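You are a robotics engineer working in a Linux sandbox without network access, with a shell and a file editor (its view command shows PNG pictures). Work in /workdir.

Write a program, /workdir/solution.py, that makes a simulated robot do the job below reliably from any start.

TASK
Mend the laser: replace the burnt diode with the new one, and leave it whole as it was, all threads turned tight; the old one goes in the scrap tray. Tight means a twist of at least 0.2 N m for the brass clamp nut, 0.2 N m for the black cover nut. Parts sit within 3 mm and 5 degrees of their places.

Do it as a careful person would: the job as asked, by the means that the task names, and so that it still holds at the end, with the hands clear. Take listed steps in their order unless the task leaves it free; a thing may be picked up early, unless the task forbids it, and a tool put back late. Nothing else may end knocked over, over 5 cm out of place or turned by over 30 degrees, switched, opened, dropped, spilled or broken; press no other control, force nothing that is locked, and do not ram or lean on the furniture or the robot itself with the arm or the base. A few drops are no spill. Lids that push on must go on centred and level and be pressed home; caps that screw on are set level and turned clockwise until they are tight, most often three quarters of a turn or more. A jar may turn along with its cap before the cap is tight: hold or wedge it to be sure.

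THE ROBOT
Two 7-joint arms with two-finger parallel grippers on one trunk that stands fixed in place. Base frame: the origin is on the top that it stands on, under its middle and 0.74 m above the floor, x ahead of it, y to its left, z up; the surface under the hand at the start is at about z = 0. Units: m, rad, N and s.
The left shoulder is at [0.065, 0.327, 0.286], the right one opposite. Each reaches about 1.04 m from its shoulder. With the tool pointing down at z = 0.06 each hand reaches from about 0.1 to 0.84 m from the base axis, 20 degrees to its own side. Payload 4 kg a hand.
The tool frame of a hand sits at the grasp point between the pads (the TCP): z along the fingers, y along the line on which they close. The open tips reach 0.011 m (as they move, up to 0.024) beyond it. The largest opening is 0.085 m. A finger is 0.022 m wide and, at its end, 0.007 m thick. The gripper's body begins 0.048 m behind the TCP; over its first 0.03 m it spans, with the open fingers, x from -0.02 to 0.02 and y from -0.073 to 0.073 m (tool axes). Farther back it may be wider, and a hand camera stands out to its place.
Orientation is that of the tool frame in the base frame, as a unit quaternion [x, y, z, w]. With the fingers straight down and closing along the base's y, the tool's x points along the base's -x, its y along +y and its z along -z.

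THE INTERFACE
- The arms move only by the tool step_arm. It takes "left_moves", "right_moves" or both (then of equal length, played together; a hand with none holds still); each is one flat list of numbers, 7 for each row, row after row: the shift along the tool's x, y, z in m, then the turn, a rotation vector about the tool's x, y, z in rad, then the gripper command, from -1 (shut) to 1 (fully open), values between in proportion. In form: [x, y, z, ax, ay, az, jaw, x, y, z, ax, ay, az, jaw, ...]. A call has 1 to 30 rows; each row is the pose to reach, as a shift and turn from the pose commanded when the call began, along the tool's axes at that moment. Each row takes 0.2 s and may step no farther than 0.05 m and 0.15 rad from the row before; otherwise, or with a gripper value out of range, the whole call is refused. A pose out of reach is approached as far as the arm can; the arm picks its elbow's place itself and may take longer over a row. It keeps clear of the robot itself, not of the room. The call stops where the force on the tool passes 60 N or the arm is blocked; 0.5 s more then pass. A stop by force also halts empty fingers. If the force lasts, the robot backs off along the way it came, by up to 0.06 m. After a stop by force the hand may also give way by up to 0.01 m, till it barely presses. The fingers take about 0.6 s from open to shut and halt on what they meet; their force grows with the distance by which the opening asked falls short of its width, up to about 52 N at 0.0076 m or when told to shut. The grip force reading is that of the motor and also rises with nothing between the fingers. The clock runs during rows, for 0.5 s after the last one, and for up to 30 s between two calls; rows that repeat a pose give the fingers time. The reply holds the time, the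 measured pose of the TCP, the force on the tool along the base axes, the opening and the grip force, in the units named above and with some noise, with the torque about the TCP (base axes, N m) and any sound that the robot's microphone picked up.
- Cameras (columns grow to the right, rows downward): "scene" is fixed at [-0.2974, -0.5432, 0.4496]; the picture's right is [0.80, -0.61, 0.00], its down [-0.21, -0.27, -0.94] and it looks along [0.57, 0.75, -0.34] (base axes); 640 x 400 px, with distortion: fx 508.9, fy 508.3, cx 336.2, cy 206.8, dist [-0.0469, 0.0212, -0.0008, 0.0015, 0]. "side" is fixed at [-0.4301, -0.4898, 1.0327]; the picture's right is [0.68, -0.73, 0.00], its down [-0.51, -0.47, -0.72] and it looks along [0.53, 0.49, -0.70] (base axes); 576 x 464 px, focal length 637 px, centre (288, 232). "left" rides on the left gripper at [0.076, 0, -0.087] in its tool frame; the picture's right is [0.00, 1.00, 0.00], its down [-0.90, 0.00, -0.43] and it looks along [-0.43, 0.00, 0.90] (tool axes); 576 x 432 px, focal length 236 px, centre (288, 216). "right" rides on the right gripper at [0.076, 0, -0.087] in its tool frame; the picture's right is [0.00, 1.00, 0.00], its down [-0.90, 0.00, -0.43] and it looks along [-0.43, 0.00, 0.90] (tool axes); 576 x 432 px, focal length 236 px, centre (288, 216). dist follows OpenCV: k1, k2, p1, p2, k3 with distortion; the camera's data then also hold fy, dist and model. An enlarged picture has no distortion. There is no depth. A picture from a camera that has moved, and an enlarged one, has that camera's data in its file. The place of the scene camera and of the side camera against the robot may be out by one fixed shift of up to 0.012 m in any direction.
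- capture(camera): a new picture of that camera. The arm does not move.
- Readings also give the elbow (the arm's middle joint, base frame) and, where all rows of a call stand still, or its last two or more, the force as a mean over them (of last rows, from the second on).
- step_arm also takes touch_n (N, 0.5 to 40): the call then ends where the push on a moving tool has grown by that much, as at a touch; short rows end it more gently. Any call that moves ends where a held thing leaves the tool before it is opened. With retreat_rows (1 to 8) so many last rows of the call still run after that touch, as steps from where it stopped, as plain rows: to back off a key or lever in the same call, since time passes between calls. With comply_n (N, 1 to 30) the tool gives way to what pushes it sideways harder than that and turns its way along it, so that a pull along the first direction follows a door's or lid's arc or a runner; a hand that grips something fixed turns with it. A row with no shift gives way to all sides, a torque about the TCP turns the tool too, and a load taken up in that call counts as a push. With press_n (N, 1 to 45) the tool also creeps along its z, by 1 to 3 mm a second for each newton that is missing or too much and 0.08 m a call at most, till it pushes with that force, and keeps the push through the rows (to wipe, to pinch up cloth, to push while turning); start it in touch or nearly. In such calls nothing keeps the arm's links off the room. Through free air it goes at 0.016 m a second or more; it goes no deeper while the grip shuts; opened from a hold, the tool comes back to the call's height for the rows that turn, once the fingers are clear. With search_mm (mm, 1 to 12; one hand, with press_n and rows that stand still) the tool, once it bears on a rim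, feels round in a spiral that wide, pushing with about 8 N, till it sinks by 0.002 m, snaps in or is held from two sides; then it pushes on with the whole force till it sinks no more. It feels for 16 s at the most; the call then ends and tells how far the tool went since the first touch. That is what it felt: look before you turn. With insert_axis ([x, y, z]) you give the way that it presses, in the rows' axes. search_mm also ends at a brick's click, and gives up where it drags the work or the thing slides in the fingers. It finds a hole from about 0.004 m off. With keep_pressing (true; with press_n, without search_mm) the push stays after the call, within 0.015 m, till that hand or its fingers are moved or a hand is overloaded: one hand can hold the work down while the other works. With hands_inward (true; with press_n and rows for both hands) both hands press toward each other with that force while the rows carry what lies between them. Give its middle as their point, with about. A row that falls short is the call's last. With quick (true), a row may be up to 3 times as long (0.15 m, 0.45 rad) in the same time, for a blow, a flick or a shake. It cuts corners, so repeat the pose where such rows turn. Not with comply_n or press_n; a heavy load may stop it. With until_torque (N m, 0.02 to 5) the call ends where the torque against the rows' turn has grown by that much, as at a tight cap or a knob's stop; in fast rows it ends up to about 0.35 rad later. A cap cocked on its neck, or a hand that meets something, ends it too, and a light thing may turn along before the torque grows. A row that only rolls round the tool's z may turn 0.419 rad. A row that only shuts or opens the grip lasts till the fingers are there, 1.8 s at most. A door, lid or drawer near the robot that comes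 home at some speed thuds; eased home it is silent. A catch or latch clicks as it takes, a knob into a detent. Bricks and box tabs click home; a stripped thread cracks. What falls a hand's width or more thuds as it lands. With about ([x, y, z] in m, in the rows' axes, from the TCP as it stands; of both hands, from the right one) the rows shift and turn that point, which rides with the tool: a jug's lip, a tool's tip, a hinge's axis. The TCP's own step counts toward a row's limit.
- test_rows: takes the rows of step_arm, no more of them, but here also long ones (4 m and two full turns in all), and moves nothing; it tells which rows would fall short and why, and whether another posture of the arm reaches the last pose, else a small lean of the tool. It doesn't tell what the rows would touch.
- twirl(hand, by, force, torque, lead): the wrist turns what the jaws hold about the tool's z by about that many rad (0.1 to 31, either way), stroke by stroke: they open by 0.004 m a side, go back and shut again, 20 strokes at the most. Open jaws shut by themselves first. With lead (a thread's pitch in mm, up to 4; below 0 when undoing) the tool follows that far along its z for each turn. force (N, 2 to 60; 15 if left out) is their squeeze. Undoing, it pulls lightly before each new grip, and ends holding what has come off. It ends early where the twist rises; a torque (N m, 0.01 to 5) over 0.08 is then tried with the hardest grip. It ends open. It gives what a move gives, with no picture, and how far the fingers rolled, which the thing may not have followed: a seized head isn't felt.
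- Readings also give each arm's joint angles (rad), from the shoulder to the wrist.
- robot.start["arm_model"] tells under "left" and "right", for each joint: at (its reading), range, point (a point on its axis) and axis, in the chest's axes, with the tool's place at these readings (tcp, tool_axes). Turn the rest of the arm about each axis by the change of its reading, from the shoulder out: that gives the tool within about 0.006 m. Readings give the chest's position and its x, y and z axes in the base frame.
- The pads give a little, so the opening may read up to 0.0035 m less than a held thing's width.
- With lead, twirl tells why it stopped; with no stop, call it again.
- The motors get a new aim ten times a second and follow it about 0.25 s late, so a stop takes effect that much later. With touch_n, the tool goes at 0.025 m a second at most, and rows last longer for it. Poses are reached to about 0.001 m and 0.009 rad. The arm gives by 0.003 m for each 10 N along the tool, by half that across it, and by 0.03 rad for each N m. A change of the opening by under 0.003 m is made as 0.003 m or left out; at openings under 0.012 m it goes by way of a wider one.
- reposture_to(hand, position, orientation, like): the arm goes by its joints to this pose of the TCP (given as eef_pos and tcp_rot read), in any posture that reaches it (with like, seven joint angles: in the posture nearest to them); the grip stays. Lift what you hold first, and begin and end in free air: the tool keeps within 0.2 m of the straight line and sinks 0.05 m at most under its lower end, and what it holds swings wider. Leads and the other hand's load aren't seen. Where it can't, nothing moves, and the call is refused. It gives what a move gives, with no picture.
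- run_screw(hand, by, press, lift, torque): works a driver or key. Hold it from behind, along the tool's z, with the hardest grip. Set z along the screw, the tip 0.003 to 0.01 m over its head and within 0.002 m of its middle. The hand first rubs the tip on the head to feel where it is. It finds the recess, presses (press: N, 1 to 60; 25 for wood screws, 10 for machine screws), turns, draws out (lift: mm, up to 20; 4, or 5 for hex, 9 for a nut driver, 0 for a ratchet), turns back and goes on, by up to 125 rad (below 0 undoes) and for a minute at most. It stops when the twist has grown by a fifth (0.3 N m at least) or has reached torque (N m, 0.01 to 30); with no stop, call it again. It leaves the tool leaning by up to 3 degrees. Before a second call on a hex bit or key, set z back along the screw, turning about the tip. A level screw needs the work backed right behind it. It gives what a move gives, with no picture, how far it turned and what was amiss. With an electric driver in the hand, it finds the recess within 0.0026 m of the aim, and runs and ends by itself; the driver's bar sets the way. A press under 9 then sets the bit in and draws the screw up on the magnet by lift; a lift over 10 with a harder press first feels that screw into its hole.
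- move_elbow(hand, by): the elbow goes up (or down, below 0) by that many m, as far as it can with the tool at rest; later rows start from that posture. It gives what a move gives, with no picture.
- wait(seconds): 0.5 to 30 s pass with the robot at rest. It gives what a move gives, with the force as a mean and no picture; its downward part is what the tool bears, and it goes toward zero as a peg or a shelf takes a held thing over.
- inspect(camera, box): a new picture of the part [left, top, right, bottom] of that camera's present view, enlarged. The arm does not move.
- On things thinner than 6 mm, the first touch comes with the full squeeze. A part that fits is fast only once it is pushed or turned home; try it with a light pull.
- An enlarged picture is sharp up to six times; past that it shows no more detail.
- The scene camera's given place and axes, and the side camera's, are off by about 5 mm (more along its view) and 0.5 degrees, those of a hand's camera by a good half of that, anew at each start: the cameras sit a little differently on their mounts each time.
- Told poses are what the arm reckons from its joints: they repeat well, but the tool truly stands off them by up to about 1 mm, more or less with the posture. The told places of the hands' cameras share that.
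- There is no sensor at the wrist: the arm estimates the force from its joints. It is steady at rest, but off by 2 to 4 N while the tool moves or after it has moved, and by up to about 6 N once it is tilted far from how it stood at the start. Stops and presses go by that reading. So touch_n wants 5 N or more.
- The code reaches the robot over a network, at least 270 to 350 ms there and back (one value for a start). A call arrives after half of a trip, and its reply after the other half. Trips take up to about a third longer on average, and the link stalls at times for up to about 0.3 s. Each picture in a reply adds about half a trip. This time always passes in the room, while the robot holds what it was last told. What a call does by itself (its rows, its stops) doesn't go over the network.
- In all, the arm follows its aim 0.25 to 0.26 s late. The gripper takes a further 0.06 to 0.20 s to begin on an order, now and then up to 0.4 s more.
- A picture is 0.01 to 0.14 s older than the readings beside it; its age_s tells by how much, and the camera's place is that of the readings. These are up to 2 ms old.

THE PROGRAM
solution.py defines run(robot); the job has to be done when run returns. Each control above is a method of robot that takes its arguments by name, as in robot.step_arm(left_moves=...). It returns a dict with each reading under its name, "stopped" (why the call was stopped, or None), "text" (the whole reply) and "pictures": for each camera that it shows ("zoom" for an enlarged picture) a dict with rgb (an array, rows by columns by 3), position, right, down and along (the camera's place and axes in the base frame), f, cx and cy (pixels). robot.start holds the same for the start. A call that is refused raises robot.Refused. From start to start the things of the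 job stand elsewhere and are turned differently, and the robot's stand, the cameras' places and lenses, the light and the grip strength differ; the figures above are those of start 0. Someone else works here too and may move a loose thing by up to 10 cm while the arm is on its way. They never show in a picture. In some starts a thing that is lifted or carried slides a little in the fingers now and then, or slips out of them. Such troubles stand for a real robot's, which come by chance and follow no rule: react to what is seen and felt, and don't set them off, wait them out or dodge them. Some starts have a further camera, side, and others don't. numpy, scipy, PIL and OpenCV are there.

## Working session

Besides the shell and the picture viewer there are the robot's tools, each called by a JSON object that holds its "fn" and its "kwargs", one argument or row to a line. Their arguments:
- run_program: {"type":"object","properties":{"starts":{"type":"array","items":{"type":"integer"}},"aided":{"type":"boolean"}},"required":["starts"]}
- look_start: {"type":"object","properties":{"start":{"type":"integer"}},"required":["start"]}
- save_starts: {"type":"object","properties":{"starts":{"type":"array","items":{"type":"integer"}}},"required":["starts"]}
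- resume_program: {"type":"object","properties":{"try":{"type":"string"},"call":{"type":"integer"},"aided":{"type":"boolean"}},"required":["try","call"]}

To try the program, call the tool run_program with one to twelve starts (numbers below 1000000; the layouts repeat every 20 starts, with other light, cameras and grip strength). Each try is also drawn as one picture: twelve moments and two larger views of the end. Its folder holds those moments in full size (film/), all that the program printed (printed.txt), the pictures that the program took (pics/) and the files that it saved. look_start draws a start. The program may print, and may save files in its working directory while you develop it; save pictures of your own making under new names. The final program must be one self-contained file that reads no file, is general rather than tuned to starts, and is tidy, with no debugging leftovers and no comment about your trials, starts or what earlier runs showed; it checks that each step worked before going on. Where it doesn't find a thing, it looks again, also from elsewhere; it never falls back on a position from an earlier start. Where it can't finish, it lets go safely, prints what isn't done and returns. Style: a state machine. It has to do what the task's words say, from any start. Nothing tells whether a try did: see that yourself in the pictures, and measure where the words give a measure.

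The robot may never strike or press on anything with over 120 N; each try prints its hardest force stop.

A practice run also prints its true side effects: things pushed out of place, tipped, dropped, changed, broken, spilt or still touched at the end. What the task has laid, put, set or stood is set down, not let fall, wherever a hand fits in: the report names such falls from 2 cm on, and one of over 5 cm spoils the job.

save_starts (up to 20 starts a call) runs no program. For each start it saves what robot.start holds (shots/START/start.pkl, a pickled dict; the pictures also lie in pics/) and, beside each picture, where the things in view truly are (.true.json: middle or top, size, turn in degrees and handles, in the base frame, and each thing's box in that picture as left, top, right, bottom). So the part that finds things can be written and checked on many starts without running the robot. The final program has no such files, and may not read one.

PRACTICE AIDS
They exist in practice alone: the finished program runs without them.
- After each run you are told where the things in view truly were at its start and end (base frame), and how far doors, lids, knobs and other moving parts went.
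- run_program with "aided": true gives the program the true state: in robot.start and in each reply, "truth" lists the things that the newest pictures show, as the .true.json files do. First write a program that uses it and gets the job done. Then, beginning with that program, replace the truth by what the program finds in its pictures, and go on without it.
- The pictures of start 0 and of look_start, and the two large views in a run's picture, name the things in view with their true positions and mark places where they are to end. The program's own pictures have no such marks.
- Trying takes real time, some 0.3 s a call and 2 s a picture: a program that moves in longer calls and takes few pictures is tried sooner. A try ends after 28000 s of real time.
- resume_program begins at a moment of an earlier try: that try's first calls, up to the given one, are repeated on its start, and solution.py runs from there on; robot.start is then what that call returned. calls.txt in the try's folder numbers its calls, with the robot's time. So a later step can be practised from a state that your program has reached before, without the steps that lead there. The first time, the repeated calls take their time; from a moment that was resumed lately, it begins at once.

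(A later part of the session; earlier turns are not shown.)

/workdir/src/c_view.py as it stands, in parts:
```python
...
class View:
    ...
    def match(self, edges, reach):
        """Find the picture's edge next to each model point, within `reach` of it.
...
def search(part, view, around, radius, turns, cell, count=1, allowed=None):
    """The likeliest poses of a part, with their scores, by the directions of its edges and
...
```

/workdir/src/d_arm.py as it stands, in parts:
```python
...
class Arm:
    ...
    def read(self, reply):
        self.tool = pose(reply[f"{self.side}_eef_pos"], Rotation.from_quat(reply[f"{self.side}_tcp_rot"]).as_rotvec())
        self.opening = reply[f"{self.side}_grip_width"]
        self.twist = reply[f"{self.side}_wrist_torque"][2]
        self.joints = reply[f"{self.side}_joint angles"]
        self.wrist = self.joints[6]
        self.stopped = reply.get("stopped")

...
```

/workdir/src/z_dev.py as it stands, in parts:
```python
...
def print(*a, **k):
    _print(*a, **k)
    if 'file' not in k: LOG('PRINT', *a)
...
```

```bash
cd /workdir && cat runs/018_start0/printed.txt | cut -c1-250 | head -40; cat runs/017_start0/printed.txt | cut -c1-250 | head -30; cat > v/t28.py <<'E'
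import re,glob,sys,collections
# nut yaw: at start, after tightening
for r in sorted(sum((glob.glob(f'runs/{a}_start*') for a in sys.argv[1:]),[])):
    L=open(r+'/log.txt').read().split('\n'); out=[]; st=None; tt=[]
    for l in L:
        m=re.match(r'\[\d+ \d+\] ([A-Z]{3,}) (.*) at \(',l)
        if m:
            prev=st; st=m.groups()
            if st[0]=='TIGHTEN': tt=[]
        m=re.search(r'TURN_TIGHT ([-\d.]+)',l)
        if m: tt.append(m.group(1))
        m=re.search(r'see#.*nut.*truth \[.*\] ([-\d.]+)',l)
        if m and st[0]=='CHECK' and prev[0]=='TIGHTEN': out.append(f"{st[1][:5]} {float(m.group(1)):5.0f} ({tt[-1][:4]} n{len(tt)})")
    print(r[5:].ljust(14),' | '.join(out))
E
python3 v/t28.py 038 039
```

```text
 [0.211  0.052  0.1321] 173.1 w 0.0255 F [-1.   1.7  1.3] T [-0.25 -0.1  -0.19] q7 -0.764 
[-0.07 -0.01  0.01  0.06 -0.04 -0.04  0.05 -0.08  0.   -0.05 -0.02 -0.07 -0.03  0.    0.07  0.  ] mean -0.014 [-56.0]
[ 0.    0.2   0.29  0.3   0.5   0.37  0.45  0.37  0.49  0.43  0.49  0.43  0.46  0.6   0.45  0.4   0.37  0.21  0.22  0.31  0.14  0.16  0.04  0.09
 -0.09  0.1   0.26  0.34  0.32  0.35] mean 0.302 [-77.0]
0.4 25.9 -0.05 True [-77.0]
0.5 -303.2 0.06 False [-79.0]
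0.6 -302.7 0.25 False [-80.0]
0.8 -302.9 0.27 False [-82.0]
[ 0.03 -0.09  0.09 -0.03 -0.15 -0.4  -0.35 -0.44 -0.53 -0.56 -0.38 -0.28 -0.46 -0.26 -0.36 -0.28] mean -0.278 [-66.0]
[-32.0]
0]]
fingers rolled: 0.471
strokes: 2
stopped: the twist at the wrist rose to the torque asked for
[-58.0]
loose -146.2 [-15.0] -0.077+-0.005
open 0.055+-0.005
shut -88.9 [-14.0] -0.125+-0.005
-111.2 [-37.0] 0.020+-0.032 0.0252 [0.2099 0.0516 0.1317]
-116.7 [-42.0] 0.055+-0.027 0.0252 [0.2098 0.0517 0.1317]
-121.2 [-47.0] 0.050+-0.060 0.0252 [0.2098 0.0517 0.1317]
-126.4 [-52.0] -0.013+-0.076 0.0252 [0.2099 0.0518 0.1317]
-131.6 [-56.0] -0.010+-0.096 0.0252 [0.2099 0.0518 0.1317]
-136.6 [-61.0] 0.165+-0.095 0.0252 [0.2099 0.0518 0.1317]
-141.5 [-65.0] 0.245+-0.098 0.0252 [0.21   0.0519 0.1317]
-146.8 [-69.0] 0.383+-0.128 0.0252 [0.2103 0.0521 0.1317]
-151.8 [-73.0] 0.183+-0.081 0.0255 [0.2106 0.0521 0.132 ]
-157.0 [-76.0] 0.317+-0.140 0.0255 [0.2108 0.0522 0.1318]
-162.4 [-76.0] 0.220+-0.130 0.0261 [0.2103 0.052  0.1317]
-167.7 [-77.0] -0.013+-0.124 0.0261 [0.2109 0.0521 0.1316]
-173.1 [-77.0] 0.005+-0.149 0.0255 [0.2103 0.0519 0.1316]
-178.2 [-76.0] -0.052+-0.123 0.0252 [0.2112 0.0521 0.1315]
177.0 [-76.0] 0.115+-0.108 0.0252 [0.2109 0.0521 0.1314]
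172.1 [-77.0] 0.188+-0.132 0.0255 [0.2111 0.052  0.1312]
open -0.154+-0.005
0]]
fingers rolled: 3.002
strokes: 3
[-79.0]
038_start202   brass  -126 (0.30 n1) | black   -39 (0.33 n2) | black   -83 (0.30 n1)
038_start206   brass  -141 (0.37 n3) | black   -94 (0.45 n1) | black   171 (0.32 n2)
038_start21    brass   172 (0.37 n3) | black   -94 (0.31 n2) | black   -94 (0.41 n3)
038_start213   brass   -54 (0.39 n4) | black   -90 (0.50 n3) | black   -99 (0.36 n3)
038_start218   brass  -128 (0.31 n1) | black   -92 (0.28 n1) | black   -94 (0.39 n1)
038_start219   brass   138 (0.35 n1) | black   -94 (0.31 n1) | black   -97 (0.36 n1)
038_start305   brass  -129 (0.38 n1) | black   136 (0.43 n1) | black   -92 (0.42 n1)
038_start308   brass  -125 (0.37 n1) | black   -89 (0.41 n1) | black   -97 (0.33 n1)
038_start31    brass  -126 (0.28 n1) | black    -4 (0.41 n1) | black  -179 (0.34 n1)
038_start314   brass  -143 (0.47 n2) | black   -92 (0.36 n1) | black   -97 (0.32 n1)
038_start42    brass   141 (0.38 n1) | black   -30 (0.51 n1) | black   -87 (0.30 n1)
038_start59    brass  -143 (0.28 n2) | black   -91 (0.41 n1) | black   -82 (0.29 n1)
039_start400   brass  -143 (0.32 n3) | black   -98 (0.43 n2) | black   -88 (0.45 n3)
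039_start401   brass  -132 (0.36 n1) | black   -90 (0.46 n1) | black  -102 (0.49 n2)
039_start403   brass  -122 (0.37 n1) | black    10 (0.41 n1) | black   -86 (0.29 n1)
039_start404   brass  -142 (0.33 n1) | black   150 (0.35 n1) | black   173 (0.33 n2)
039_start407   brass  -135 (0.36 n2) | black   -41 (0.30 n1) | black   -99 (0.36 n1)
039_start409   brass  -123 (0.31 n1) | black   -95 (0.47 n2) | black   -87 (0.27 n1)
039_start410   brass  -133 (0.41 n2) | black     5 (0.29 n1) | black   -90 (0.35 n1)
039_start412   brass  -131 (0.43 n1) | black   -92 (0.36 n1) | black   -95 (0.52 n2)
039_start415   brass  -130 (0.32 n1) | black   -91 (0.43 n1) | black  -179 (0.33 n1)
039_start416   brass  -129 (0.37 n1) | black  -177 (0.37 n1) | black   -89 (0.40 n1)
039_start417   brass  -138 (0.51 n1) | black   -83 (0.30 n2) | black   -98 (0.29 n1)
039_start422   brass   125 (0.39 n2) | black   -39 (0.40 n3) | black   -94 (0.36 n1)
```

```bash
cd /workdir; ls; cat build.sh; wc -l src/*; ls runs | tail -5
```

```text
__pycache__
build.sh
dev.py
devcfg.py
last.sh
lg.sh
mont.py
pics
runs
shots
solution.py
src
start0
v
#!/bin/bash
# build.sh [dev]
cd /workdir; cat src/[a-y]_*.py > solution.py; [ "$1" = dev ] && cat src/z_dev.py >> solution.py; python3 -m py_compile solution.py && wc -l solution.py
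  174 src/a_geom.py
  250 src/b_shapes.py
   52 src/b_zhand.py
  270 src/c_view.py
  172 src/d_arm.py
  220 src/e_bench.py
  670 src/f_job.py
  125 src/z_dev.py
 1933 total
039_start415
039_start416
039_start417
039_start422
040_start410
```

```bash
cd /workdir; cat src/f_job.py
```

```text
# --------------------------------------------------------------------- job

State = Enum("State", "CLEAR CALIBRATE SURVEY NEXT FIND GRASP LOOSEN LIFT PARK SCRAP FIT TIGHTEN CHECK DONE")
Goal = Enum("Goal", {"OFF": "take off", "SCRAP": "scrap", "ON": "put on"})

STEPS = ([(Goal.OFF, key) for key in ("near_nut", "far_nut", "cover", "shield", "brass_nut", "bar")]
         + [(Goal.SCRAP, "burnt")]
         + [(Goal.ON, key) for key in ("diode", "bar", "brass_nut", "shield", "cover", "far_nut", "near_nut")])
NEED_ROOM = [(Goal.OFF, "cover"), (Goal.OFF, "shield"), (Goal.ON, "diode"), (Goal.OFF, "bar"), (Goal.OFF, "brass_nut")]
LOOKOUTS = [downward(x, y, 0.36, yaw * DEG) for x, y, yaw in (
    (0.22, 0.1, -10), (0.44, -0.27, -30), (0.27, -0.1, -170), (0.34, 0.12, -170), (0.2, 0.14, -90),
    (0.33, 0.2, -20), (0.44, -0.2, -170), (0.4, -0.42, -100))]
HUB = np.array([0.36, -0.05])   # the middle of the arm's workspace
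EASY_YAW = -100 * DEG           # of the hand, which leaves the wrist free to roll both ways
REST = downward(0.34, -0.03, 0.36, EASY_YAW)
REST_JOINTS = [0.8, 0.3, 0.0, 1.4, 0.0, 1.45, 0.6]      # with the elbow up
CLEARANCE = 0.135               # what is carried passes over the laser at this height
LEAD = 0.001 / (2 * np.pi)      # rise of a nut for each rad
THREAD = 38.0                   # turn of a nut from its seat to the end of its thread
TIGHT, TIGHT_ENOUGH = 0.35, 0.27    # N m: the twist aimed at, and the least that is accepted
TRIES = 16                      # for each step


class Job:
    def __init__(self, robot):
        self.robot = robot
        self.arm = Arm(robot, "right")
        self.bench = Bench()
        self.parts = make_parts()
        self.laser = None
        self.todo = list(STEPS)
        self.goal = self.part = None
        self.sure = True        # whether the part is taken to lie as it was left
        self.views = []         # the pictures in which it was found
        self.failed = []        # tool poses at which it could not be taken
        self.blocked = []       # tool poses that the arm did not get to
        self.grip = None        # how it was taken
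        self.held = None        # its pose in the tool frame, while it is in the hand
        self.tries = 0

    # ---- getting about

    def others(self, part):
        return [other for other in self.parts.values() if other is not part and other.place is not None]

    def relief(self, part):
        """What stands on the bench besides a part."""
        blocks = [carry(self.laser, block) for block in LASER_BLOCKS]
        blocks += [carry(other.place, block) for other in self.others(part) for block in other.blocks]
        return Relief(blocks, self.bench.backdrop)

    def routes(self, target):
        """Ways to above a target that clear the laser and the mast, the most direct first."""
        below = [0.025]
        if self.held is not None:
            below += [tool[2, 3] - carry(tool @ self.held, self.part.hull)[:, 2].min()
                      for tool in (self.arm.aim, target)]
        first, last = (at_height(tool, max(tool[2, 3], CLEARANCE + max(below))) for tool in (self.arm.aim, target))
        start, end = upright(first), upright(last)
        (x0, y0, z0), (x1, y1, z1) = start[:3, 3], end[:3, 3]
        if abs(y1 - y0) < 0.15 and (gap(start, end)[1] < 0.5 or min(x0, x1) > 0.14):
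            yield [first, start, end, last]
        inner = 0.29 if min(y0, y1) < -0.15 else 0.22
        ends = (start, x0, 0), (end, x1, max(z0 - z1, 0) * (z0 > 0.3))
        for lane, slack in ((max(min(x0, x1), inner), 0.05), (max(min(x0, x1) - 0.08, inner), 0.0), (inner, 0.0)):
            way = [shifted(tool, x=lane - x, z=rise) for tool, x, rise in ends if not 0.14 < x < lane + slack]
            yield [first, start, *way, end, last]
        yield [first, *(at_height(tool, max(tool[2, 3], 0.3 + max(below))) for tool in (start, *way, end)), last]

    def route(self, target):
        """The way to above a target that keeps best off the leaflet and the wall; None if all touch them."""
        points = hand_points(0.05, 0.06)
        if self.held is not None:
            points = np.vstack([points, carry(self.held, self.part.hull)])
        rated = [(self.bench.brushes(points, self.arm.path(way, 0.02, 0.15)), way) for way in self.routes(target)]
        (touches, _), way = min(rated, key=lambda pair: pair[0])
        return way if touches <= self.bench.brushes(points, [self.arm.aim])[0] else None

    def can_reach(self, target):
        if any(gap(target, other)[0] < 0.03 and gap(target, other)[1] < 0.5 for other in self.blocked):
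            return False
        way = self.route(target)
        return way is not None and self.arm.can_go(*way, target)

    def travel(self, target):
        way = self.route(target)
        arrived = way is not None and self.arm.go(*way)
        self.check_grip()
        if not arrived:
            self.blocked.append(target)
            raise Trouble(self.arm.stopped or "the way is not free")

    def unwind(self):
        """Bring the arm back to its usual posture if its shoulder has swung over."""
        arm = self.arm
        if abs(arm.joints[0]) > 2.2 or arm.joints[1] < -0.2 or arm.joints[2] > 1.2:
            arm.go(at_height(arm.aim, REST[2, 3]))
            arm.go(downward(*REST[:3, 3], yaw_of(arm.aim)))
            arm.reposture(REST, REST_JOINTS)
            self.blocked = []

    def check_grip(self):
        if self.held is not None and abs(self.arm.opening - self.grip.width) > 0.003:
            raise Trouble(f"the {self.part.name} is not in the fingers")

    # ---- seeing

    def look_at(self, part, frame, margin):
        point = part.face.mean(axis=0) if part.is_tall else part.middle
        return self.arm.look(carry(frame, point), part.radius + margin)

    def note(self, part, frame):
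        """Keep a pose as a part's place; of those that look alike, the nearest to its last one."""
        turned = part.place is not None and abs(wrap(yaw_of(part.place) - yaw_of(frame))) > np.pi / 2
        if turned and part.period == np.pi:
            frame = frame @ HALF_TURN
        part.place = frame

    def see(self, part, guess, radius, span):
        """Look for a part that lies much like a guess, from where the hand is."""
        view = self.look_at(part, guess, radius + 0.008)
        frame = recognise(part, view, guess, radius, span)
        if frame is not None:
            self.note(part, frame)
            self.views.append(view)
        return frame is not None

    def vantage(self, part, frame, yaws):
        """A tool pose in reach, at one of these yaws, from which a part shows at that pose; or None."""
        relief = self.relief(part)
        point = carry(frame, part.middle)[:2]
        height = max(carry(frame, part.hull)[:, 2].max() + 0.075, CLEARANCE + 0.025)
        inward = (HUB - point) / max(np.linalg.norm(HUB - point), 0.06)
        for back, yaw in itertools.product((0.0, 0.06, 0.12), yaws):
            spot = downward(*point + back * inward, height + min(back, 0.06), yaw)
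            if relief.shows(part, frame, (spot @ CAMERA)[:3, 3]) and self.can_reach(spot):
                return spot
        return None

    def supports(self, part):
        """The heights at which a part may lie, each with the cells where it can."""
        if self.laser is None:
            return [(BASE, np.ones(PLAN.shape[:2], bool))]
        bench, laser = self.bench.open_top(), mask_of(carry(self.laser, LASER_BLOCKS[0]), 0.015)
        supports = [(0.0, bench & ~reshaped(laser, cv2.MORPH_ERODE, 11)), (BASE, laser)]
        if len(part.attitudes) > 1:
            top = value_at(self.relief(part).height, PLAN) * (bench | laser)
            lids = [carry(other.place, other.face)[:, 2].min() for other in self.others(part) if other.is_tall]
            supports += [(z, reshaped(np.abs(top - z) < 0.009, cv2.MORPH_DILATE, 5)) for z in [DECK] + lids]
            supports.append((part.seat[2] + part.foot, mask_of(carry(self.laser, [part.seat]), 0.04)))
        return supports

    def guesses(self, part, view, attitudes, centre=None, radius=0.33, wanted=True):
        """The likeliest poses of a part in a wide picture, on the cells that are wanted."""
        centre = view.eye[:2] if centre is None else centre
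        cell = np.clip(part.radius / 12, 0.0015, 0.003)
        turns = [turn for attitude in attitudes for turn in part.turned(pose(turn=attitude), headings(part, cell))]
        found = [guess for z, allowed in self.supports(part) if allowed.any() for guess in
                 search(part, view, np.array([*centre, z + part.half[2]]), radius, turns, cell, 4, allowed & wanted)]
        return [frame for score, frame in sorted(found, key=lambda guess: -guess[0])[:5] if score > 0.5]

    def spot_standing(self, part, view):
        """Look for a part that stands level in a wide picture."""
        return any(self.see(part, guess, 0.012, 0.35) for guess in self.guesses(part, view, part.attitudes[:1]))

    def is_it(self, part, view, frame):
        """Tells apart things of one shape."""
        if isinstance(part, Diode):
            return is_burnt(part, view, frame) == (part is self.parts["burnt"])
        return all(gap(other.place, frame)[0] > 0.015 for other in self.others(part) if other.name == part.name)

    def examine(self, part, frame):
        """Look at a sighting from two sides, and note how the part lies if it is there."""
        yaws = yaw_of(self.arm.tool) + np.array([0, 45, -45, 90, -90, 135, -135, 180]) * DEG
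        self.views = []
        for _ in range(2):
            spot = self.vantage(part, frame, yaws)
            if spot is not None:
                self.travel(spot)
                self.views.append(self.look_at(part, frame, 0.022))
                yaws = yaw_of(spot) + np.array([90, -90, 135, -135, 180, 45, -45]) * DEG
        floor = value_at(self.relief(part).height, carry(frame, part.hull)).min()
        frame = locate(part, self.views, carry(frame, part.middle), 0.015, floor)
        if frame is None or not any(self.is_it(part, view, frame) for view in self.views):
            return False
        self.note(part, frame)
        return True

    def lookouts(self, part):
        """Tool poses to look for a part from, each with the point to enlarge, if any."""
        if part.place is None:
            return [(spot, None) for spot in LOOKOUTS]
        x, y = part.place[:2, 3]
        near = [(downward(x, y, 0.23 + 2 * part.half[2], yaw * DEG), (x, y, 0)) for yaw in (-100, -10, -190, 80)]
        for side_x, side_y, yaw in ((-1, -1, 45), (1, -1, 150), (-1, 1, -60), (1, 1, -135)):
            corner = carry(self.laser, (0.05 * side_x, 0.09 * side_y, 0))
            near.append((downward(*corner[:2], 0.27, yaw * DEG), corner))
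        near.sort(key=lambda lookout: np.hypot(lookout[1][0] - x, lookout[1][1] - y))
        wide = [(spot, None) for spot in sorted(LOOKOUTS, key=lambda spot: gap(spot, part.place)[0])]
        return near[:6] + wide[:3] + near[6:] + wide[3:]

    def hunt(self, part):
        """Look for a part, which may lie any way, around its last place and then all over the bench."""
        misses = np.zeros(PLAN.shape[:2], int)
        for spot, point in self.lookouts(part):
            if not self.can_reach(spot):
                continue
            self.travel(spot)
            view = self.arm.look(point, 0.15)
            self.bench.add(view)
            area = (None, 0.33) if point is None else (point[:2], 0.19)
            guesses = self.guesses(part, view, part.attitudes[:2], *area, misses < 2)
            for guess, close in [(guess, self.look_at(part, guess, 0.02)) for guess in guesses]:
                frame = locate(part, [close], carry(guess, part.middle), 0.012)
                if frame is None or not self.is_it(part, close, frame):
                    continue
                if value_at(misses, carry(frame, part.middle)) > 1:
                    continue
                if self.examine(part, frame):
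                    return
                misses += mask_of(carry(frame, [part.middle]), 0.012)
        self.tries += 2
        raise Trouble(f"the {part.name} is nowhere to be seen")

    def standing(self):
        """The part's pose by its pictures; level on what is under it if it is nearly so.
        One picture alone tells little of how far away it is."""
        part, frame, view = self.part, self.part.place, self.views[-1]
        most_tilt, most_rise = (0.07, 0.0035) if len(self.views) > 1 else (0.14, 0.012)
        floor = value_at(self.relief(part).height, carry(frame, part.middle))
        heights = [part.seat[2]] if gap(frame, part.home)[0] < 0.015 else [-part.foot, floor - part.foot]
        for _ in range(2):
            height = min(heights, key=lambda z: abs(z - frame[2, 3]))
            if tilt_of(frame) < most_tilt and abs(height - frame[2, 3]) < most_rise:
                sight = carry(frame, part.face.mean(axis=0)) - view.eye
                flat = level(*frame[:3, 3] + sight * (height - frame[2, 3]) / sight[2], yaw_of(frame))
                frame, share, _ = align(part.edges, [view], flat, slack_of(part, 0.003, 0, 0, 0.05))
                return frame if share > 0.5 else flat
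            frame, _, _ = align(part.edges, self.views, frame, slack_of(part, 0.004, 0.004, 0.1, 0.1))
        return shifted(frame, z=max(-carry(frame, part.hull)[:, 2].min(), 0))

    def measure_held(self):
        """See how the part lies in the hand. False if it does not show there."""
        self.check_grip()
        view = self.look_at(self.part, self.arm.tool @ self.held, 0.008)
        held = pose_in_hand(self.part, view, self.held)
        if held is not None:
            self.held = held
        return held is not None

    # ---- holding

    def close(self, grip, held):
        self.arm.set_opening(0.0)
        self.grip, self.held = grip, held
        self.check_grip()

    def release(self):
        self.part.place = self.arm.tool @ self.held
        self.arm.set_opening(max(self.grip.opening, self.grip.width + 0.007))
        self.held = None

    def leave(self):
        """Let go of the part and back off."""
        self.release()
        self.arm.must_go(shifted(self.arm.aim, z=0.035), stride=0.01)

    def put(self, about=0.0, span=np.pi):
        """The tool's pose for setting the held part down at the origin, with a lean
        within `span` of an angle, and whether the part then lies right."""
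        _, tool = best_put(self.part, self.held, self.grip.width, LEANS[np.abs(LEANS - about) < span])
        return tool, self.part.disorder((tool @ self.held)[2, :3]) < 0.3

    def set_down(self, frame, tool):
        """Set the held part down on a frame under the hand. False if something is in the way."""
        arm = self.arm
        hover = 0.015 + 0.3 * self.part.radius
        arrived = arm.go(shifted(frame @ tool, z=hover), stride=0.015)
        seen = self.measure_held()
        tool, right = self.put(lean_of(tool), 16 * DEG)
< truncated lines 283-361 >
...         (0.008, 0.005, 0.003, 0.0018, 0.001, 0.0006), [0.004] * 3 + [0.008] * 3)
                for x in np.linspace(-0.008, 0.008, 5) for y in (-0.005, 0, 0.005)]
        frame, share, mount = max(fits, key=lambda fit: fit[1])
        if share < 0.72:
            raise Trouble("the pictures of the laser do not agree")
        self.arm.mount = self.arm.mount @ mount
        self.laser = at_height(frame, 0.0)
        for part in self.parts.values():
            if part.seat and part is not self.parts["diode"]:
                part.place = part.home = self.laser @ pose(part.seat)
        return State.SURVEY

    def survey(self):
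        """Map the bare bench top, and find the tray and the new diode."""
        wanted = [self.parts["tray"], self.parts["diode"]]
        for spot in LOOKOUTS[:2]:
            self.travel(spot)
            view = self.arm.look()
            self.bench.taken |= self.bench.add(view)
            wanted = [part for part in wanted if not self.spot_standing(part, view)]
        self.bench.raise_backdrop(self.laser[0, 3] + 0.1)
        for part in wanted:
            self.hunt(part)
        return State.NEXT

    def next(self):
        if not self.todo:
            return State.DONE
        self.goal, key = self.todo[0]
        self.part, self.sure, self.tries = self.parts[key], True, 0
        self.failed, self.blocked = [], []
        self.parts["diode"].home = self.parts["burnt"].home
        return State.FIND

    def find(self):
        part = self.part
        self.views = []
        self.unwind()
        if self.sure:
            yaws = [yaw_of(place @ grip) for place, grip in part.usual_grips()]
            spot = self.vantage(part, part.place, yaws + [EASY_YAW, -170 * DEG, -10 * DEG])
            if spot is not None:
                self.travel(spot)
                self.sure = self.see(part, part.place, 0.02, 0.6)
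        if not self.views:
            self.hunt(part)
        return State.GRASP

    def is_at_home(self):
        part = self.part
        off = inverse(part.home) @ part.place
        in_line = part.period == 0 or abs(yaw_of(off)) < 0.15
        return in_line and tilt_of(off) < 0.15 and np.linalg.norm(off[:2, 3]) < 0.005

    def choose_grip(self):
        part = self.part
        if self.is_at_home():
            grips = [Grip(place @ grip, inverse(grip), part.width, part.opening) for place, grip in part.usual_grips()]
        else:
            relief = self.relief(part)
            just_parked = self.sure and self.tries
            if not part.is_tall and not just_parked:
                relief.add_clutter(part, self.views[-1])
            grips = grips_on(part, relief, self.goal is Goal.ON, self.failed)
        for grip in itertools.islice(grips, 60):
            if self.can_reach(grip.tool):
                return grip
        raise Trouble(f"the {part.name} is out of reach")

    def grasp(self):
        part, arm = self.part, self.arm
        before = part.place = self.standing()
        grip = self.choose_grip()
        self.failed.append(grip.tool)
        arm.set_opening(grip.opening)
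        self.travel(shifted(grip.tool, z=0.03))
        arm.must_go(shifted(grip.tool, z=0.03), stride=0.02, **({} if self.sure else {"touch_n": 12}))
        if not self.see(part, before, 0.008, 0.25) and (
                len(self.views) < 2 or shows_colour(part, self.look_at(part, before, 0.008), before, teal)):
            raise Trouble(f"the {part.name} is no longer there")
        part.place = self.standing()
        if gap(before, part.place)[0] > 0.008:
            raise Trouble(f"the {part.name} has moved")
        at_home = self.is_at_home()
        if at_home and self.goal is not Goal.ON and not self.tries:
            part.home = level(*part.place[:2, 3], part.seat[2], yaw_of(part.place))
        elif at_home and isinstance(part, Nut):
            part.place[:2, 3] = part.home[:2, 3]
        turn = turn_of(part.place @ inverse(before))[2]
        target = level(*carry(part.place, part.middle), turn) @ pose(-carry(before, part.middle)) @ grip.tool
        arm.settle(shifted(target, z=0.02), within=0.0007)
        if not arm.go(target, stride=0.003, touch_n=10) and arm.tool[2, 3] > target[2, 3] + 0.004:
            raise Trouble(f"the fingers met something beside the {part.name}")
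        arm.settle(at_height(target, arm.aim[2, 3]) if arm.stopped else target, within=0.0006)
        error = inverse(arm.tool) @ target
        self.close(grip, pose(error[:3, 3] * (1, 0, 1), turn_of(error) * (0, 1, 0)) @ grip.held)
        return State.LOOSEN if at_home and isinstance(part, Nut) else State.LIFT

    def loosen(self):
        arm = self.arm
        start = (arm.aim @ self.held)[:3, 3]
        first, last = arm.roll_range(arm.aim)
        stroke, turned = first, 0.0
        while turned < 1.8 * THREAD:
            turned -= arm.roll(stroke, -stroke * LEAD)
            self.check_grip()
            if self.comes_off():
                return State.LIFT
            grip = self.regrip_nut(start + (0, 0, min(turned, THREAD) * LEAD), last - first)
            self.close(grip, grip.held)
            stroke = first - last
        raise Trouble(f"the {self.part.name} does not come off")

    def lift(self):
        part, arm = self.part, self.arm
        rise = part.lift + 0.008 if self.sure else 0.04
        if not arm.go(shifted(arm.aim, z=rise), stride=0.004, touch_n=25):
            self.check_grip()
            raise Trouble(f"the {part.name} is stuck")
        self.check_grip()
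        self.failed = []
        if self.goal is Goal.ON and part.can_mount(self.held):
            return State.FIT
        return State.SCRAP if self.goal is Goal.SCRAP and self.put()[1] else State.PARK

    def reserved(self):
        """Stand-ins for the parts that are harder to place than the held one, where they will need room."""
        kept = []
        for goal, key in itertools.takewhile(lambda step: self.parts[step[1]] is not self.part, NEED_ROOM):
            later = copy.copy(self.parts[key])
            if (goal, key) in self.todo:
                tools = [later.grip] + [HALF_TURN @ later.grip] * (goal is Goal.ON)
                later.place, later.spare = self.bench.spot(later, later.hull, tools, self.others(self.part) + kept), 0.0
                kept += [later] * (later.place is not None)
        for later in kept:
            later.is_tall = False
        return kept

    def places(self):
        """Frames on the bench for the held part, the best first, each with the tool's pose in it."""
        part, others, kept = self.part, self.others(self.part), self.reserved()
        for span in np.array([56, 41, 28]) * DEG:
            tool, right = self.put(0.0, span)
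            lying = tool @ self.held
            hull = carry(lying, part.hull)
            roomy = (hull, [tool, lying @ part.grip]) if right else (np.vstack([hull, drum(0.05, 0.02)]), [tool])
            for needs, around in ((roomy, others + kept), (roomy, others), ((hull, [tool]), others)):
                tried = []
                while len(tried) < 8 and (frame := self.bench.spot(part, *needs, around, tried)) is not None:
                    tried.append(frame)
                    yield frame, tool

    def park(self):
        """Set the part down on the bench, as nearly right way up as this grip allows."""
        relief = self.relief(self.part)
        hand = hand_points(self.grip.width, self.grip.opening)
        for frame, tool in self.places():
            if relief.clash(carry(shifted(frame @ tool, z=0.002), hand)) < 1 and self.can_reach(frame @ tool):
                self.travel(frame @ tool)
                if not self.set_down(frame, tool):
                    self.bench.taken |= mask_of(frame[None, :3, 3], 0.01)
                    raise Trouble(f"the {self.part.name} cannot be set down here")
                if self.sure and self.goal is Goal.OFF:
                    return State.CHECK
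                self.tries += 1
                return State.FIND
        raise Trouble(f"there is no room for the {self.part.name}")

    def tray_place(self, tool):
        """A frame in the tray in which the arm can take this pose."""
        tray, relief = self.parts["tray"].place, self.relief(self.part)
        away = tray[:2, 3] - SHOULDER
        x, y = tray[:2, 3] + 0.008 * away / np.linalg.norm(away)
        heading = np.arctan2(away[1], away[0])
        hand = carry(shifted(tool, z=0.002), hand_points(self.grip.width, self.grip.opening))
        pitches, turns = np.array([0, 15, -20]) * DEG, np.array([0, -25, 25, -50, 50, -75, 75, -110, 110, 180]) * DEG
        frames = [level(x, y, Tray.floor + 0.025 * np.sin(abs(pitch)), heading + turn) @ pose(turn=(0, pitch, 0))
                  for pitch in pitches for turn in turns]
        for frame in sorted(frames, key=lambda frame: int(relief.clash(carry(frame, hand)))):
            if self.can_reach(frame @ tool):
                return frame
        raise Trouble("the scrap tray is out of reach")

    def scrap(self):
        tray = self.parts["tray"]
        for _ in range(4):
            before, (tool, _) = tray.place, self.put()
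            frame = self.tray_place(tool)
            self.travel(frame @ tool)
            if not self.see(tray, before, 0.02, 0.4):
                self.hunt(tray)
            elif gap(before, tray.place)[0] < 0.008:
                if self.set_down(frame, tool):
                    return State.CHECK
                self.blocked.append(frame @ tool)
        raise Trouble("the burnt diode cannot be laid in the tray")

    def mount_pose(self, home):
        """The tool's pose that brings the held part to a pose, as it now lies in the hand."""
        if not self.measure_held() or not self.part.can_mount(self.held):
            raise Trouble(f"the {self.part.name} needs another grip")
        return home @ inverse(self.held)

    def fit(self):
        part, arm = self.part, self.arm
        home, hover = part.home, part.lift + 0.004
        if isinstance(part, Nut):
            home, hover = level(*home[:2, 3], home[2, 3] + THREAD * LEAD, EASY_YAW), 0.009
        self.travel(home @ inverse(self.held))
        target = self.mount_pose(home)
        arm.must_go(at_height(target, arm.aim[2, 3]))
        if not arm.go(shifted(target, z=hover), stride=0.005, touch_n=10):
            raise Trouble(f"something is in the way of the {part.name}")
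        offsets = [(0, 0), (0.0014, 0), (-0.0014, 0), (0, 0.0014), (0, -0.0014), (0, 0)]
        while offsets:
            target = shifted(self.mount_pose(home), *offsets.pop(0))
            arm.settle(shifted(target, z=hover), self.held[:3, 3])
            height = arm.sink(target, 0.004)
            self.check_grip()
            if height < part.proud:
                if isinstance(part, Nut):
                    return State.TIGHTEN
                self.leave()
                return State.CHECK
            pushed = (arm.tool - target)[:2, 3]
            offsets.sort(key=lambda offset: -pushed @ offset)
            arm.must_go(shifted(target, z=hover), stride=0.005)
        raise Trouble(f"the {part.name} does not go home")

    def tighten(self):
        arm = self.arm
        start = (arm.aim @ self.held)[:3, 3]
        first, last = arm.roll_range(arm.aim)
        rolled, turned, engaged = 0.0, 0.0, False
        while turned < 1.8 * THREAD:
            if not engaged:
                arm.play([shifted(arm.aim, z=-0.002)])
            stroke = last - rolled
            angle = arm.roll(stroke, -stroke * LEAD, 0.4 if turned + stroke < THREAD - 4 else 0.2, until_torque=0.35)
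            self.check_grip()
            rolled, turned = rolled + angle, turned + angle
            seated = arm.stopped or turned > THREAD + 4
            engaged = engaged or not self.comes_off()
            if not engaged and turned > 15:
                raise Trouble(f"the {self.part.name} does not take its thread")
            grip = self.regrip_nut(start - (0, 0, min(turned, THREAD) * LEAD * engaged), first - rolled)
            wrist = arm.wrist
            if seated and self.turn_tight(grip) > TIGHT_ENOUGH:
                if turned < 0.7 * THREAD:
                    raise Trouble(f"the {self.part.name} binds on its thread")
                arm.must_go(shifted(arm.aim, z=0.035), stride=0.01)
                return State.CHECK
            rolled, turned = first + wrist - arm.wrist, turned + wrist - arm.wrist
            self.close(grip, grip.held)
        raise Trouble(f"the {self.part.name} does not come tight")

    def sits_right(self):
        off = inverse(self.part.home) @ self.part.place
        return self.goal is not Goal.ON or (np.linalg.norm(off[:3, 3]) < 0.003 and tilt_of(off) < 5 * DEG)

    def check(self):
        """See that the part is where this step should have left it; in doubt, from two more sides."""
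        part = self.part
        if not (self.see(part, part.place, 0.012, 0.3) and self.sits_right()):
            if not self.examine(part, part.place):
                raise Trouble(f"the {part.name} is not where it was put")
            if not self.sits_right():
                raise Trouble(f"the {part.name} does not sit right")
        self.todo.pop(0)
        return State.NEXT

    # ---- the machine

    def recover(self, state):
        """Where to go on after a trouble. What is still in the fingers is never let fall."""
        arm, part = self.arm, self.part
        self.sure = False
        arm.play([arm.aim] * 2)
        if self.held is not None and arm.opening > 0.004:
            self.grip = self.grip._replace(width=arm.opening)
            if state in (State.FIT, State.SCRAP, State.PARK) and self.tries < TRIES:
                return State.PARK
            height = carry(arm.tool @ self.held, part.hull)[:, 2].min()
            arm.go(shifted(arm.aim, z=-height - 0.003), stride=0.004, touch_n=10)
            self.release()
        elif self.held is not None:
            part.place, self.held = arm.tool @ self.held, None
        height = max(arm.aim[2, 3], CLEARANCE + 0.03)
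        if not arm.go(at_height(arm.aim, height), stride=0.01) and state in (State.LOOSEN, State.TIGHTEN):
            arm.go(downward(*arm.aim[:3, 3], EASY_YAW), downward(*arm.aim[:2, 3], height, EASY_YAW))
        return State.FIND if part else state

    def run(self):
        state = State.CLEAR
        while state is not State.DONE and self.tries < TRIES:
            try:
                state = getattr(self, state.name.lower())()
            except (Trouble, self.robot.Refused) as trouble:
                print(f"{state.name.lower()}: {trouble}")
                self.tries += 1
                state = self.recover(state)
        self.arm.go(at_height(self.arm.aim, 0.3))
        for goal, key in self.todo:
            print(f"not done: {goal.value} the {self.parts[key].name}")
        if not self.todo:
            print("the laser is mended")


def run(robot):
    Job(robot).run()
```

```bash
cd /workdir; sed -n 280,365p src/f_job.py; cat src/d_arm.py
```

```text
        arrived = arm.go(shifted(frame @ tool, z=hover), stride=0.015)
        seen = self.measure_held()
        tool, right = self.put(lean_of(tool), 16 * DEG)
        target = frame @ tool
        if not (arrived and arm.go(shifted(target, z=hover))):
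            return False
        arm.go(shifted(target, z=0.004), stride=0.004, touch_n=10)
        self.check_grip()
        if arm.sink(target, 0.007) > 0.006:
            return False
        self.check_grip()
        self.sure = seen and right and abs(lean_of(tool)) < 0.65
        self.leave()
        return True

    # ---- nuts

    def regrip_nut(self, point, angle):
        """Let go of the nut at the height of a point, roll by an angle and take it again there."""
        arm, part = self.arm, self.part
        arm.play([at_height(arm.aim, point[2] + inverse(self.held)[2, 3])])
        self.release()
        arm.roll(angle)
        tool = level(*point, yaw_of(arm.aim)) @ part.grip
        arm.settle(tool, within=0.0006)
        return Grip(tool, inverse(part.grip), part.width, part.opening)

    def comes_off(self):
        """Pull lightly on the nut; whether it follows."""
        arm = self.arm
        start, height = arm.aim, arm.tool[2, 3]
        arm.play([at_height(start, height + 0.0035)] * 2)
        self.check_grip()
        return arm.tool[2, 3] > height + 0.0023

    def turn_tight(self, grip):
        """Take the nut and turn it on in small steps, to the mark or else to the most that the
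        fingers give before they slip round it. Gives the twist that goes when they let go."""
        arm = self.arm
        unloaded = arm.steady_twist()
        self.close(grip, grip.held)
        twists = [unloaded] * 2
        for step in range(36):
            arm.roll(0.04)
            twists.append(arm.twist)
            loads = np.convolve(twists, np.ones(3) / 3, "valid") - unloaded
            if loads[-1] > (TIGHT if step < 17 else max(loads.max() - 0.04, TIGHT_ENOUGH)):
                break
        self.check_grip()
        self.release()
        return np.mean(twists[-3:]) - arm.steady_twist()

    # ---- states

    def clear(self):
        """Put the left arm out of the way."""
        left = Arm(self.robot, "left")
        left.go(at_height(left.aim, 0.4), downward(0.26, 0.62, 0.4))
        for spot, heading in ((downward(0.26, 0.62, 0.4), 1.0), (downward(-0.11, 0.7, 0.38, 60 * DEG), 2.0)):
            left.reposture(spot, [-heading, 0.2, 0.0, 1.4, 0.0, 1.54, 1.0])
        self.arm.must_go(at_height(self.arm.aim, 0.36))
        return State.CALIBRATE

    def calibrate(self):
        """Find the laser, and with it the error in the mounting of the hand camera."""
        cover = self.parts["cover"]
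        for spot in LOOKOUTS:
            if self.arm.go(*self.route(spot)) and self.spot_standing(cover, self.arm.look()):
                break
        else:
            raise Trouble("the laser is nowhere to be seen")
        start = level(*cover.place[:2, 3], BASE, wrap(yaw_of(cover.place), np.pi))
        views = []
        for x, y, z, yaw in ((0.035, 0.07, 0.23, -10), (0.03, -0.08, 0.21, -10),
                             (0, -0.03, 0.2, -90), (-0.01, 0, 0.21, -170)):
            spot = downward(start[0, 3] + x, start[1, 3] + y, z, yaw * DEG)
            if self.arm.go(spot) and self.arm.go(spot):
                views.append(self.look_at(cover, start, 0.0))
        if len(views) < 3:
            raise Trouble("the laser cannot be seen from all sides")
        fits = [align(cover.edges, views, shifted(start, x, y), (0.01, 0.01, 0, 0, 0, 0.1),
                      (0.008, 0.005, 0.003, 0.0018, 0.001, 0.0006), [0.004] * 3 + [0.008] * 3)
                for x in np.linspace(-0.008, 0.008, 5) for y in (-0.005, 0, 0.005)]
        frame, share, mount = max(fits, key=lambda fit: fit[1])
        if share < 0.72:
            raise Trouble("the pictures of the laser do not agree")

# --------------------------------------------------------------------- arm

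OPEN = 0.085
SHOULDER = np.array([0.06, -0.33])
ROLL_LIMIT = 2.85               # of the last joint, with a margin
GIVE = 0.0018                   # the arm yields this much to a light push


class Trouble(Exception):
    """A step did not work; the part has to be looked for again."""


class Arm:
    """One arm, moved by poses in the base frame."""

    def __init__(self, robot, side):
        self.robot, self.side = robot, side
        self.jaw = 1.0
        self.mount = np.eye(4)  # the camera's true pose in its told one
        self.gains = None       # of its colour channels
        self.offsets = []       # at each picture, of the tool from where the camera's told pose puts it
        self.read(robot.start)
        self.aim = self.tool

    def read(self, reply):
        self.tool = pose(reply[f"{self.side}_eef_pos"], Rotation.from_quat(reply[f"{self.side}_tcp_rot"]).as_rotvec())
        self.opening = reply[f"{self.side}_grip_width"]
        self.twist = reply[f"{self.side}_wrist_torque"][2]
        self.joints = reply[f"{self.side}_joint angles"]
        self.wrist = self.joints[6]
        self.stopped = reply.get("stopped")

    def rows(self, path):
        flat, last = [], np.zeros(3)
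        for target in path:
            step = inverse(self.aim) @ target
            turn = turn_of(step)
            other = turn * (1 - 2 * np.pi / max(np.linalg.norm(turn), 1e-9))
            last = min(turn, other, key=lambda vector: np.linalg.norm(vector - last))
            flat += [*step[:3, 3], *last, self.jaw]
        return {f"{self.side}_moves": [float(value) for value in flat]}

    def play(self, path, **options):
        """Run through these poses, a row each. False if the arm was stopped."""
        self.read(self.robot.step_arm(**self.rows(path), **options))
        self.aim = self.tool if self.stopped else path[-1]
        return not self.stopped

    def spins(self, targets):
        """For each leg, the turn about the vertical that keeps the last joint in its range."""
        wrist = self.wrist
        for start, end in zip([self.aim] + targets, targets):
            (x0, y0), (x1, y1) = start[:2, 3] - SHOULDER, end[:2, 3] - SHOULDER
            swing = wrap(np.arctan2(y1, x1) - np.arctan2(y0, x0))
            spin = wrap(yaw_of(end) - yaw_of(start))
            if abs(spin) > 0.3 and self.side == "right":
                spin = wrap(wrist + spin - swing) - wrist + swing
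            wrist += spin - swing
            yield start, end, spin

    def path(self, targets, stride, turn_stride):
        path = []
        for start, end, spin in self.spins(targets):
            turn = abs(spin) + gap(level(0, 0, 0, spin) @ start, end)[1]
            count = int(max(gap(start, end)[0] / stride, turn / turn_stride) + 0.999)
            path += [blend(start, end, (i + 1) / count, spin) for i in range(count)]
        return path or targets[-1:]

    def go(self, *targets, stride=0.03, **options):
        """Move straight from pose to pose through free air. False if it did not get there."""
        path = self.path(list(targets), stride, 0.12)
        for first in range(0, len(path), 24):
            if not self.play(path[first:first + 24], **options):
                return False
        if 0.003 < gap(self.aim, self.tool)[0] < 0.02:
            self.play([self.aim], **options)
        distance, angle = gap(self.aim, self.tool)
        self.aim = blend(self.aim, self.tool, 0.4 if distance < 0.0015 and angle < 0.012 else 1.0)
        return distance < 0.004 and angle < 0.03

    def must_go(self, *targets, **options):
        if not self.go(*targets, **options):
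            raise Trouble(self.stopped or "a pose was out of reach")

    def reposture(self, target, like):
        """Go to a pose with joint angles like these, or else as the arm stands."""
        try:
            self.read(self.robot.reposture_to(hand=self.side, position=target[:3, 3].tolist(), like=like,
                                              orientation=Rotation.from_matrix(target[:3, :3]).as_quat().tolist()))
            self.aim = self.tool
        except self.robot.Refused:
            self.go(target)

    def settle(self, target, point=(0, 0, 0.024), within=0.0004):
        """Go to a pose, until that point of the tool is over its place."""
        for _ in range(5):
            self.must_go(target)
            if np.linalg.norm((carry(self.tool, point) - carry(target, point))[:2]) < within:
                break

    def rows_in_reach(self, path):
        text = self.robot.test_rows(**self.rows(path))["text"]
        short = re.search(r"short\D*(\d+)", text)
        return int(short.group(1)) - 1 if short else len(path)

    def can_go(self, *targets):
        path = self.path(list(targets), 0.15, 0.6)
        return self.rows_in_reach(path) == len(path)

    def sink(self, target, beyond=0.003):
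        """Lower the tool step by step until it bears on something, to `beyond` under
        a pose at most, and ease the push. Gives its height over that pose."""
        while self.aim[2, 3] > target[2, 3] - beyond and self.tool[2, 3] - self.aim[2, 3] < GIVE:
            if not self.play([at_height(target, self.aim[2, 3] - 0.0015)]):
                raise Trouble(self.stopped)
        height = self.tool[2, 3]
        self.play([at_height(target, height - 0.0005)])
        return height - target[2, 3]

    def set_opening(self, opening):
        self.jaw = 2 * opening / OPEN - 1
        self.play([self.aim])

    def roll(self, angle, rise=0.0, rate=0.4, **options):
        """Turn the tool clockwise about its axis as seen from above. Gives the angle turned."""
        count = int(abs(angle) / rate) + 1
        start, before = self.aim, yaw_of(self.tool)
        wrist = self.wrist
        self.play([start @ pose((0, 0, -rise * share), (0, 0, angle * share))
                   for share in np.arange(1, count + 1) / count], **options)
        rough = wrist - self.wrist if self.stopped else angle
        return rough + wrap(before - yaw_of(self.tool) - rough)

    def roll_range(self, target):
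        """How far the tool can roll either way at a pose, and still rise from there."""
        limits = []
        for way in (-1, 1):
            angles = way * np.arange(0, ROLL_LIMIT + way * self.wrist, 0.22)[:29]
            count = self.rows_in_reach([target @ pose((0, 0, -0.035 * (row % 2)), (0, 0, angle))
                                        for row, angle in enumerate(angles)])
            limits.append(angles[-1] if count == len(angles) else angles[max(count - 2, 0)])
        return limits

    def steady_twist(self):
        """The twist about the vertical, as a mean of several readings at rest."""
        twists = []
        for _ in range(4):
            self.play([self.aim])
            twists.append(self.twist)
        return np.mean(twists)

    def look(self, point=None, radius=0.0):
        """A picture, enlarged to show `radius` around a point if one is given."""
        if point is not None:
            local = carry(inverse(self.tool @ CAMERA @ self.mount), point)
            half = max(FOCAL * radius / max(local[2], 0.02), 36) * PICTURE / PICTURE[1]
            if half[1] < PICTURE[1] / 2:
                middle = np.clip(FOCAL * local[:2] / local[2] + PICTURE / 2, half, PICTURE - half)
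                box = [int(round(value)) for value in (*(middle - half), *(middle + half))]
                return self.view(self.robot.inspect(camera=self.side, box=box)["pictures"]["zoom"])
        return self.view(self.robot.capture(camera=self.side)["pictures"][self.side])

    def view(self, picture):
        """A picture with the camera's errors taken out."""
        if self.gains is None:
            self.gains = white_balance(np.asarray(picture["rgb"], np.float32))
        camera = camera_of(picture)
        tool = camera @ inverse(CAMERA)
        self.offsets.append(carry(inverse(tool), self.tool[:3, 3]) * (1, 1, 0))
        tool = tool @ pose(np.median(self.offsets, axis=0))
        return View(picture, self.gains, camera @ self.mount, tool, self.opening)
```

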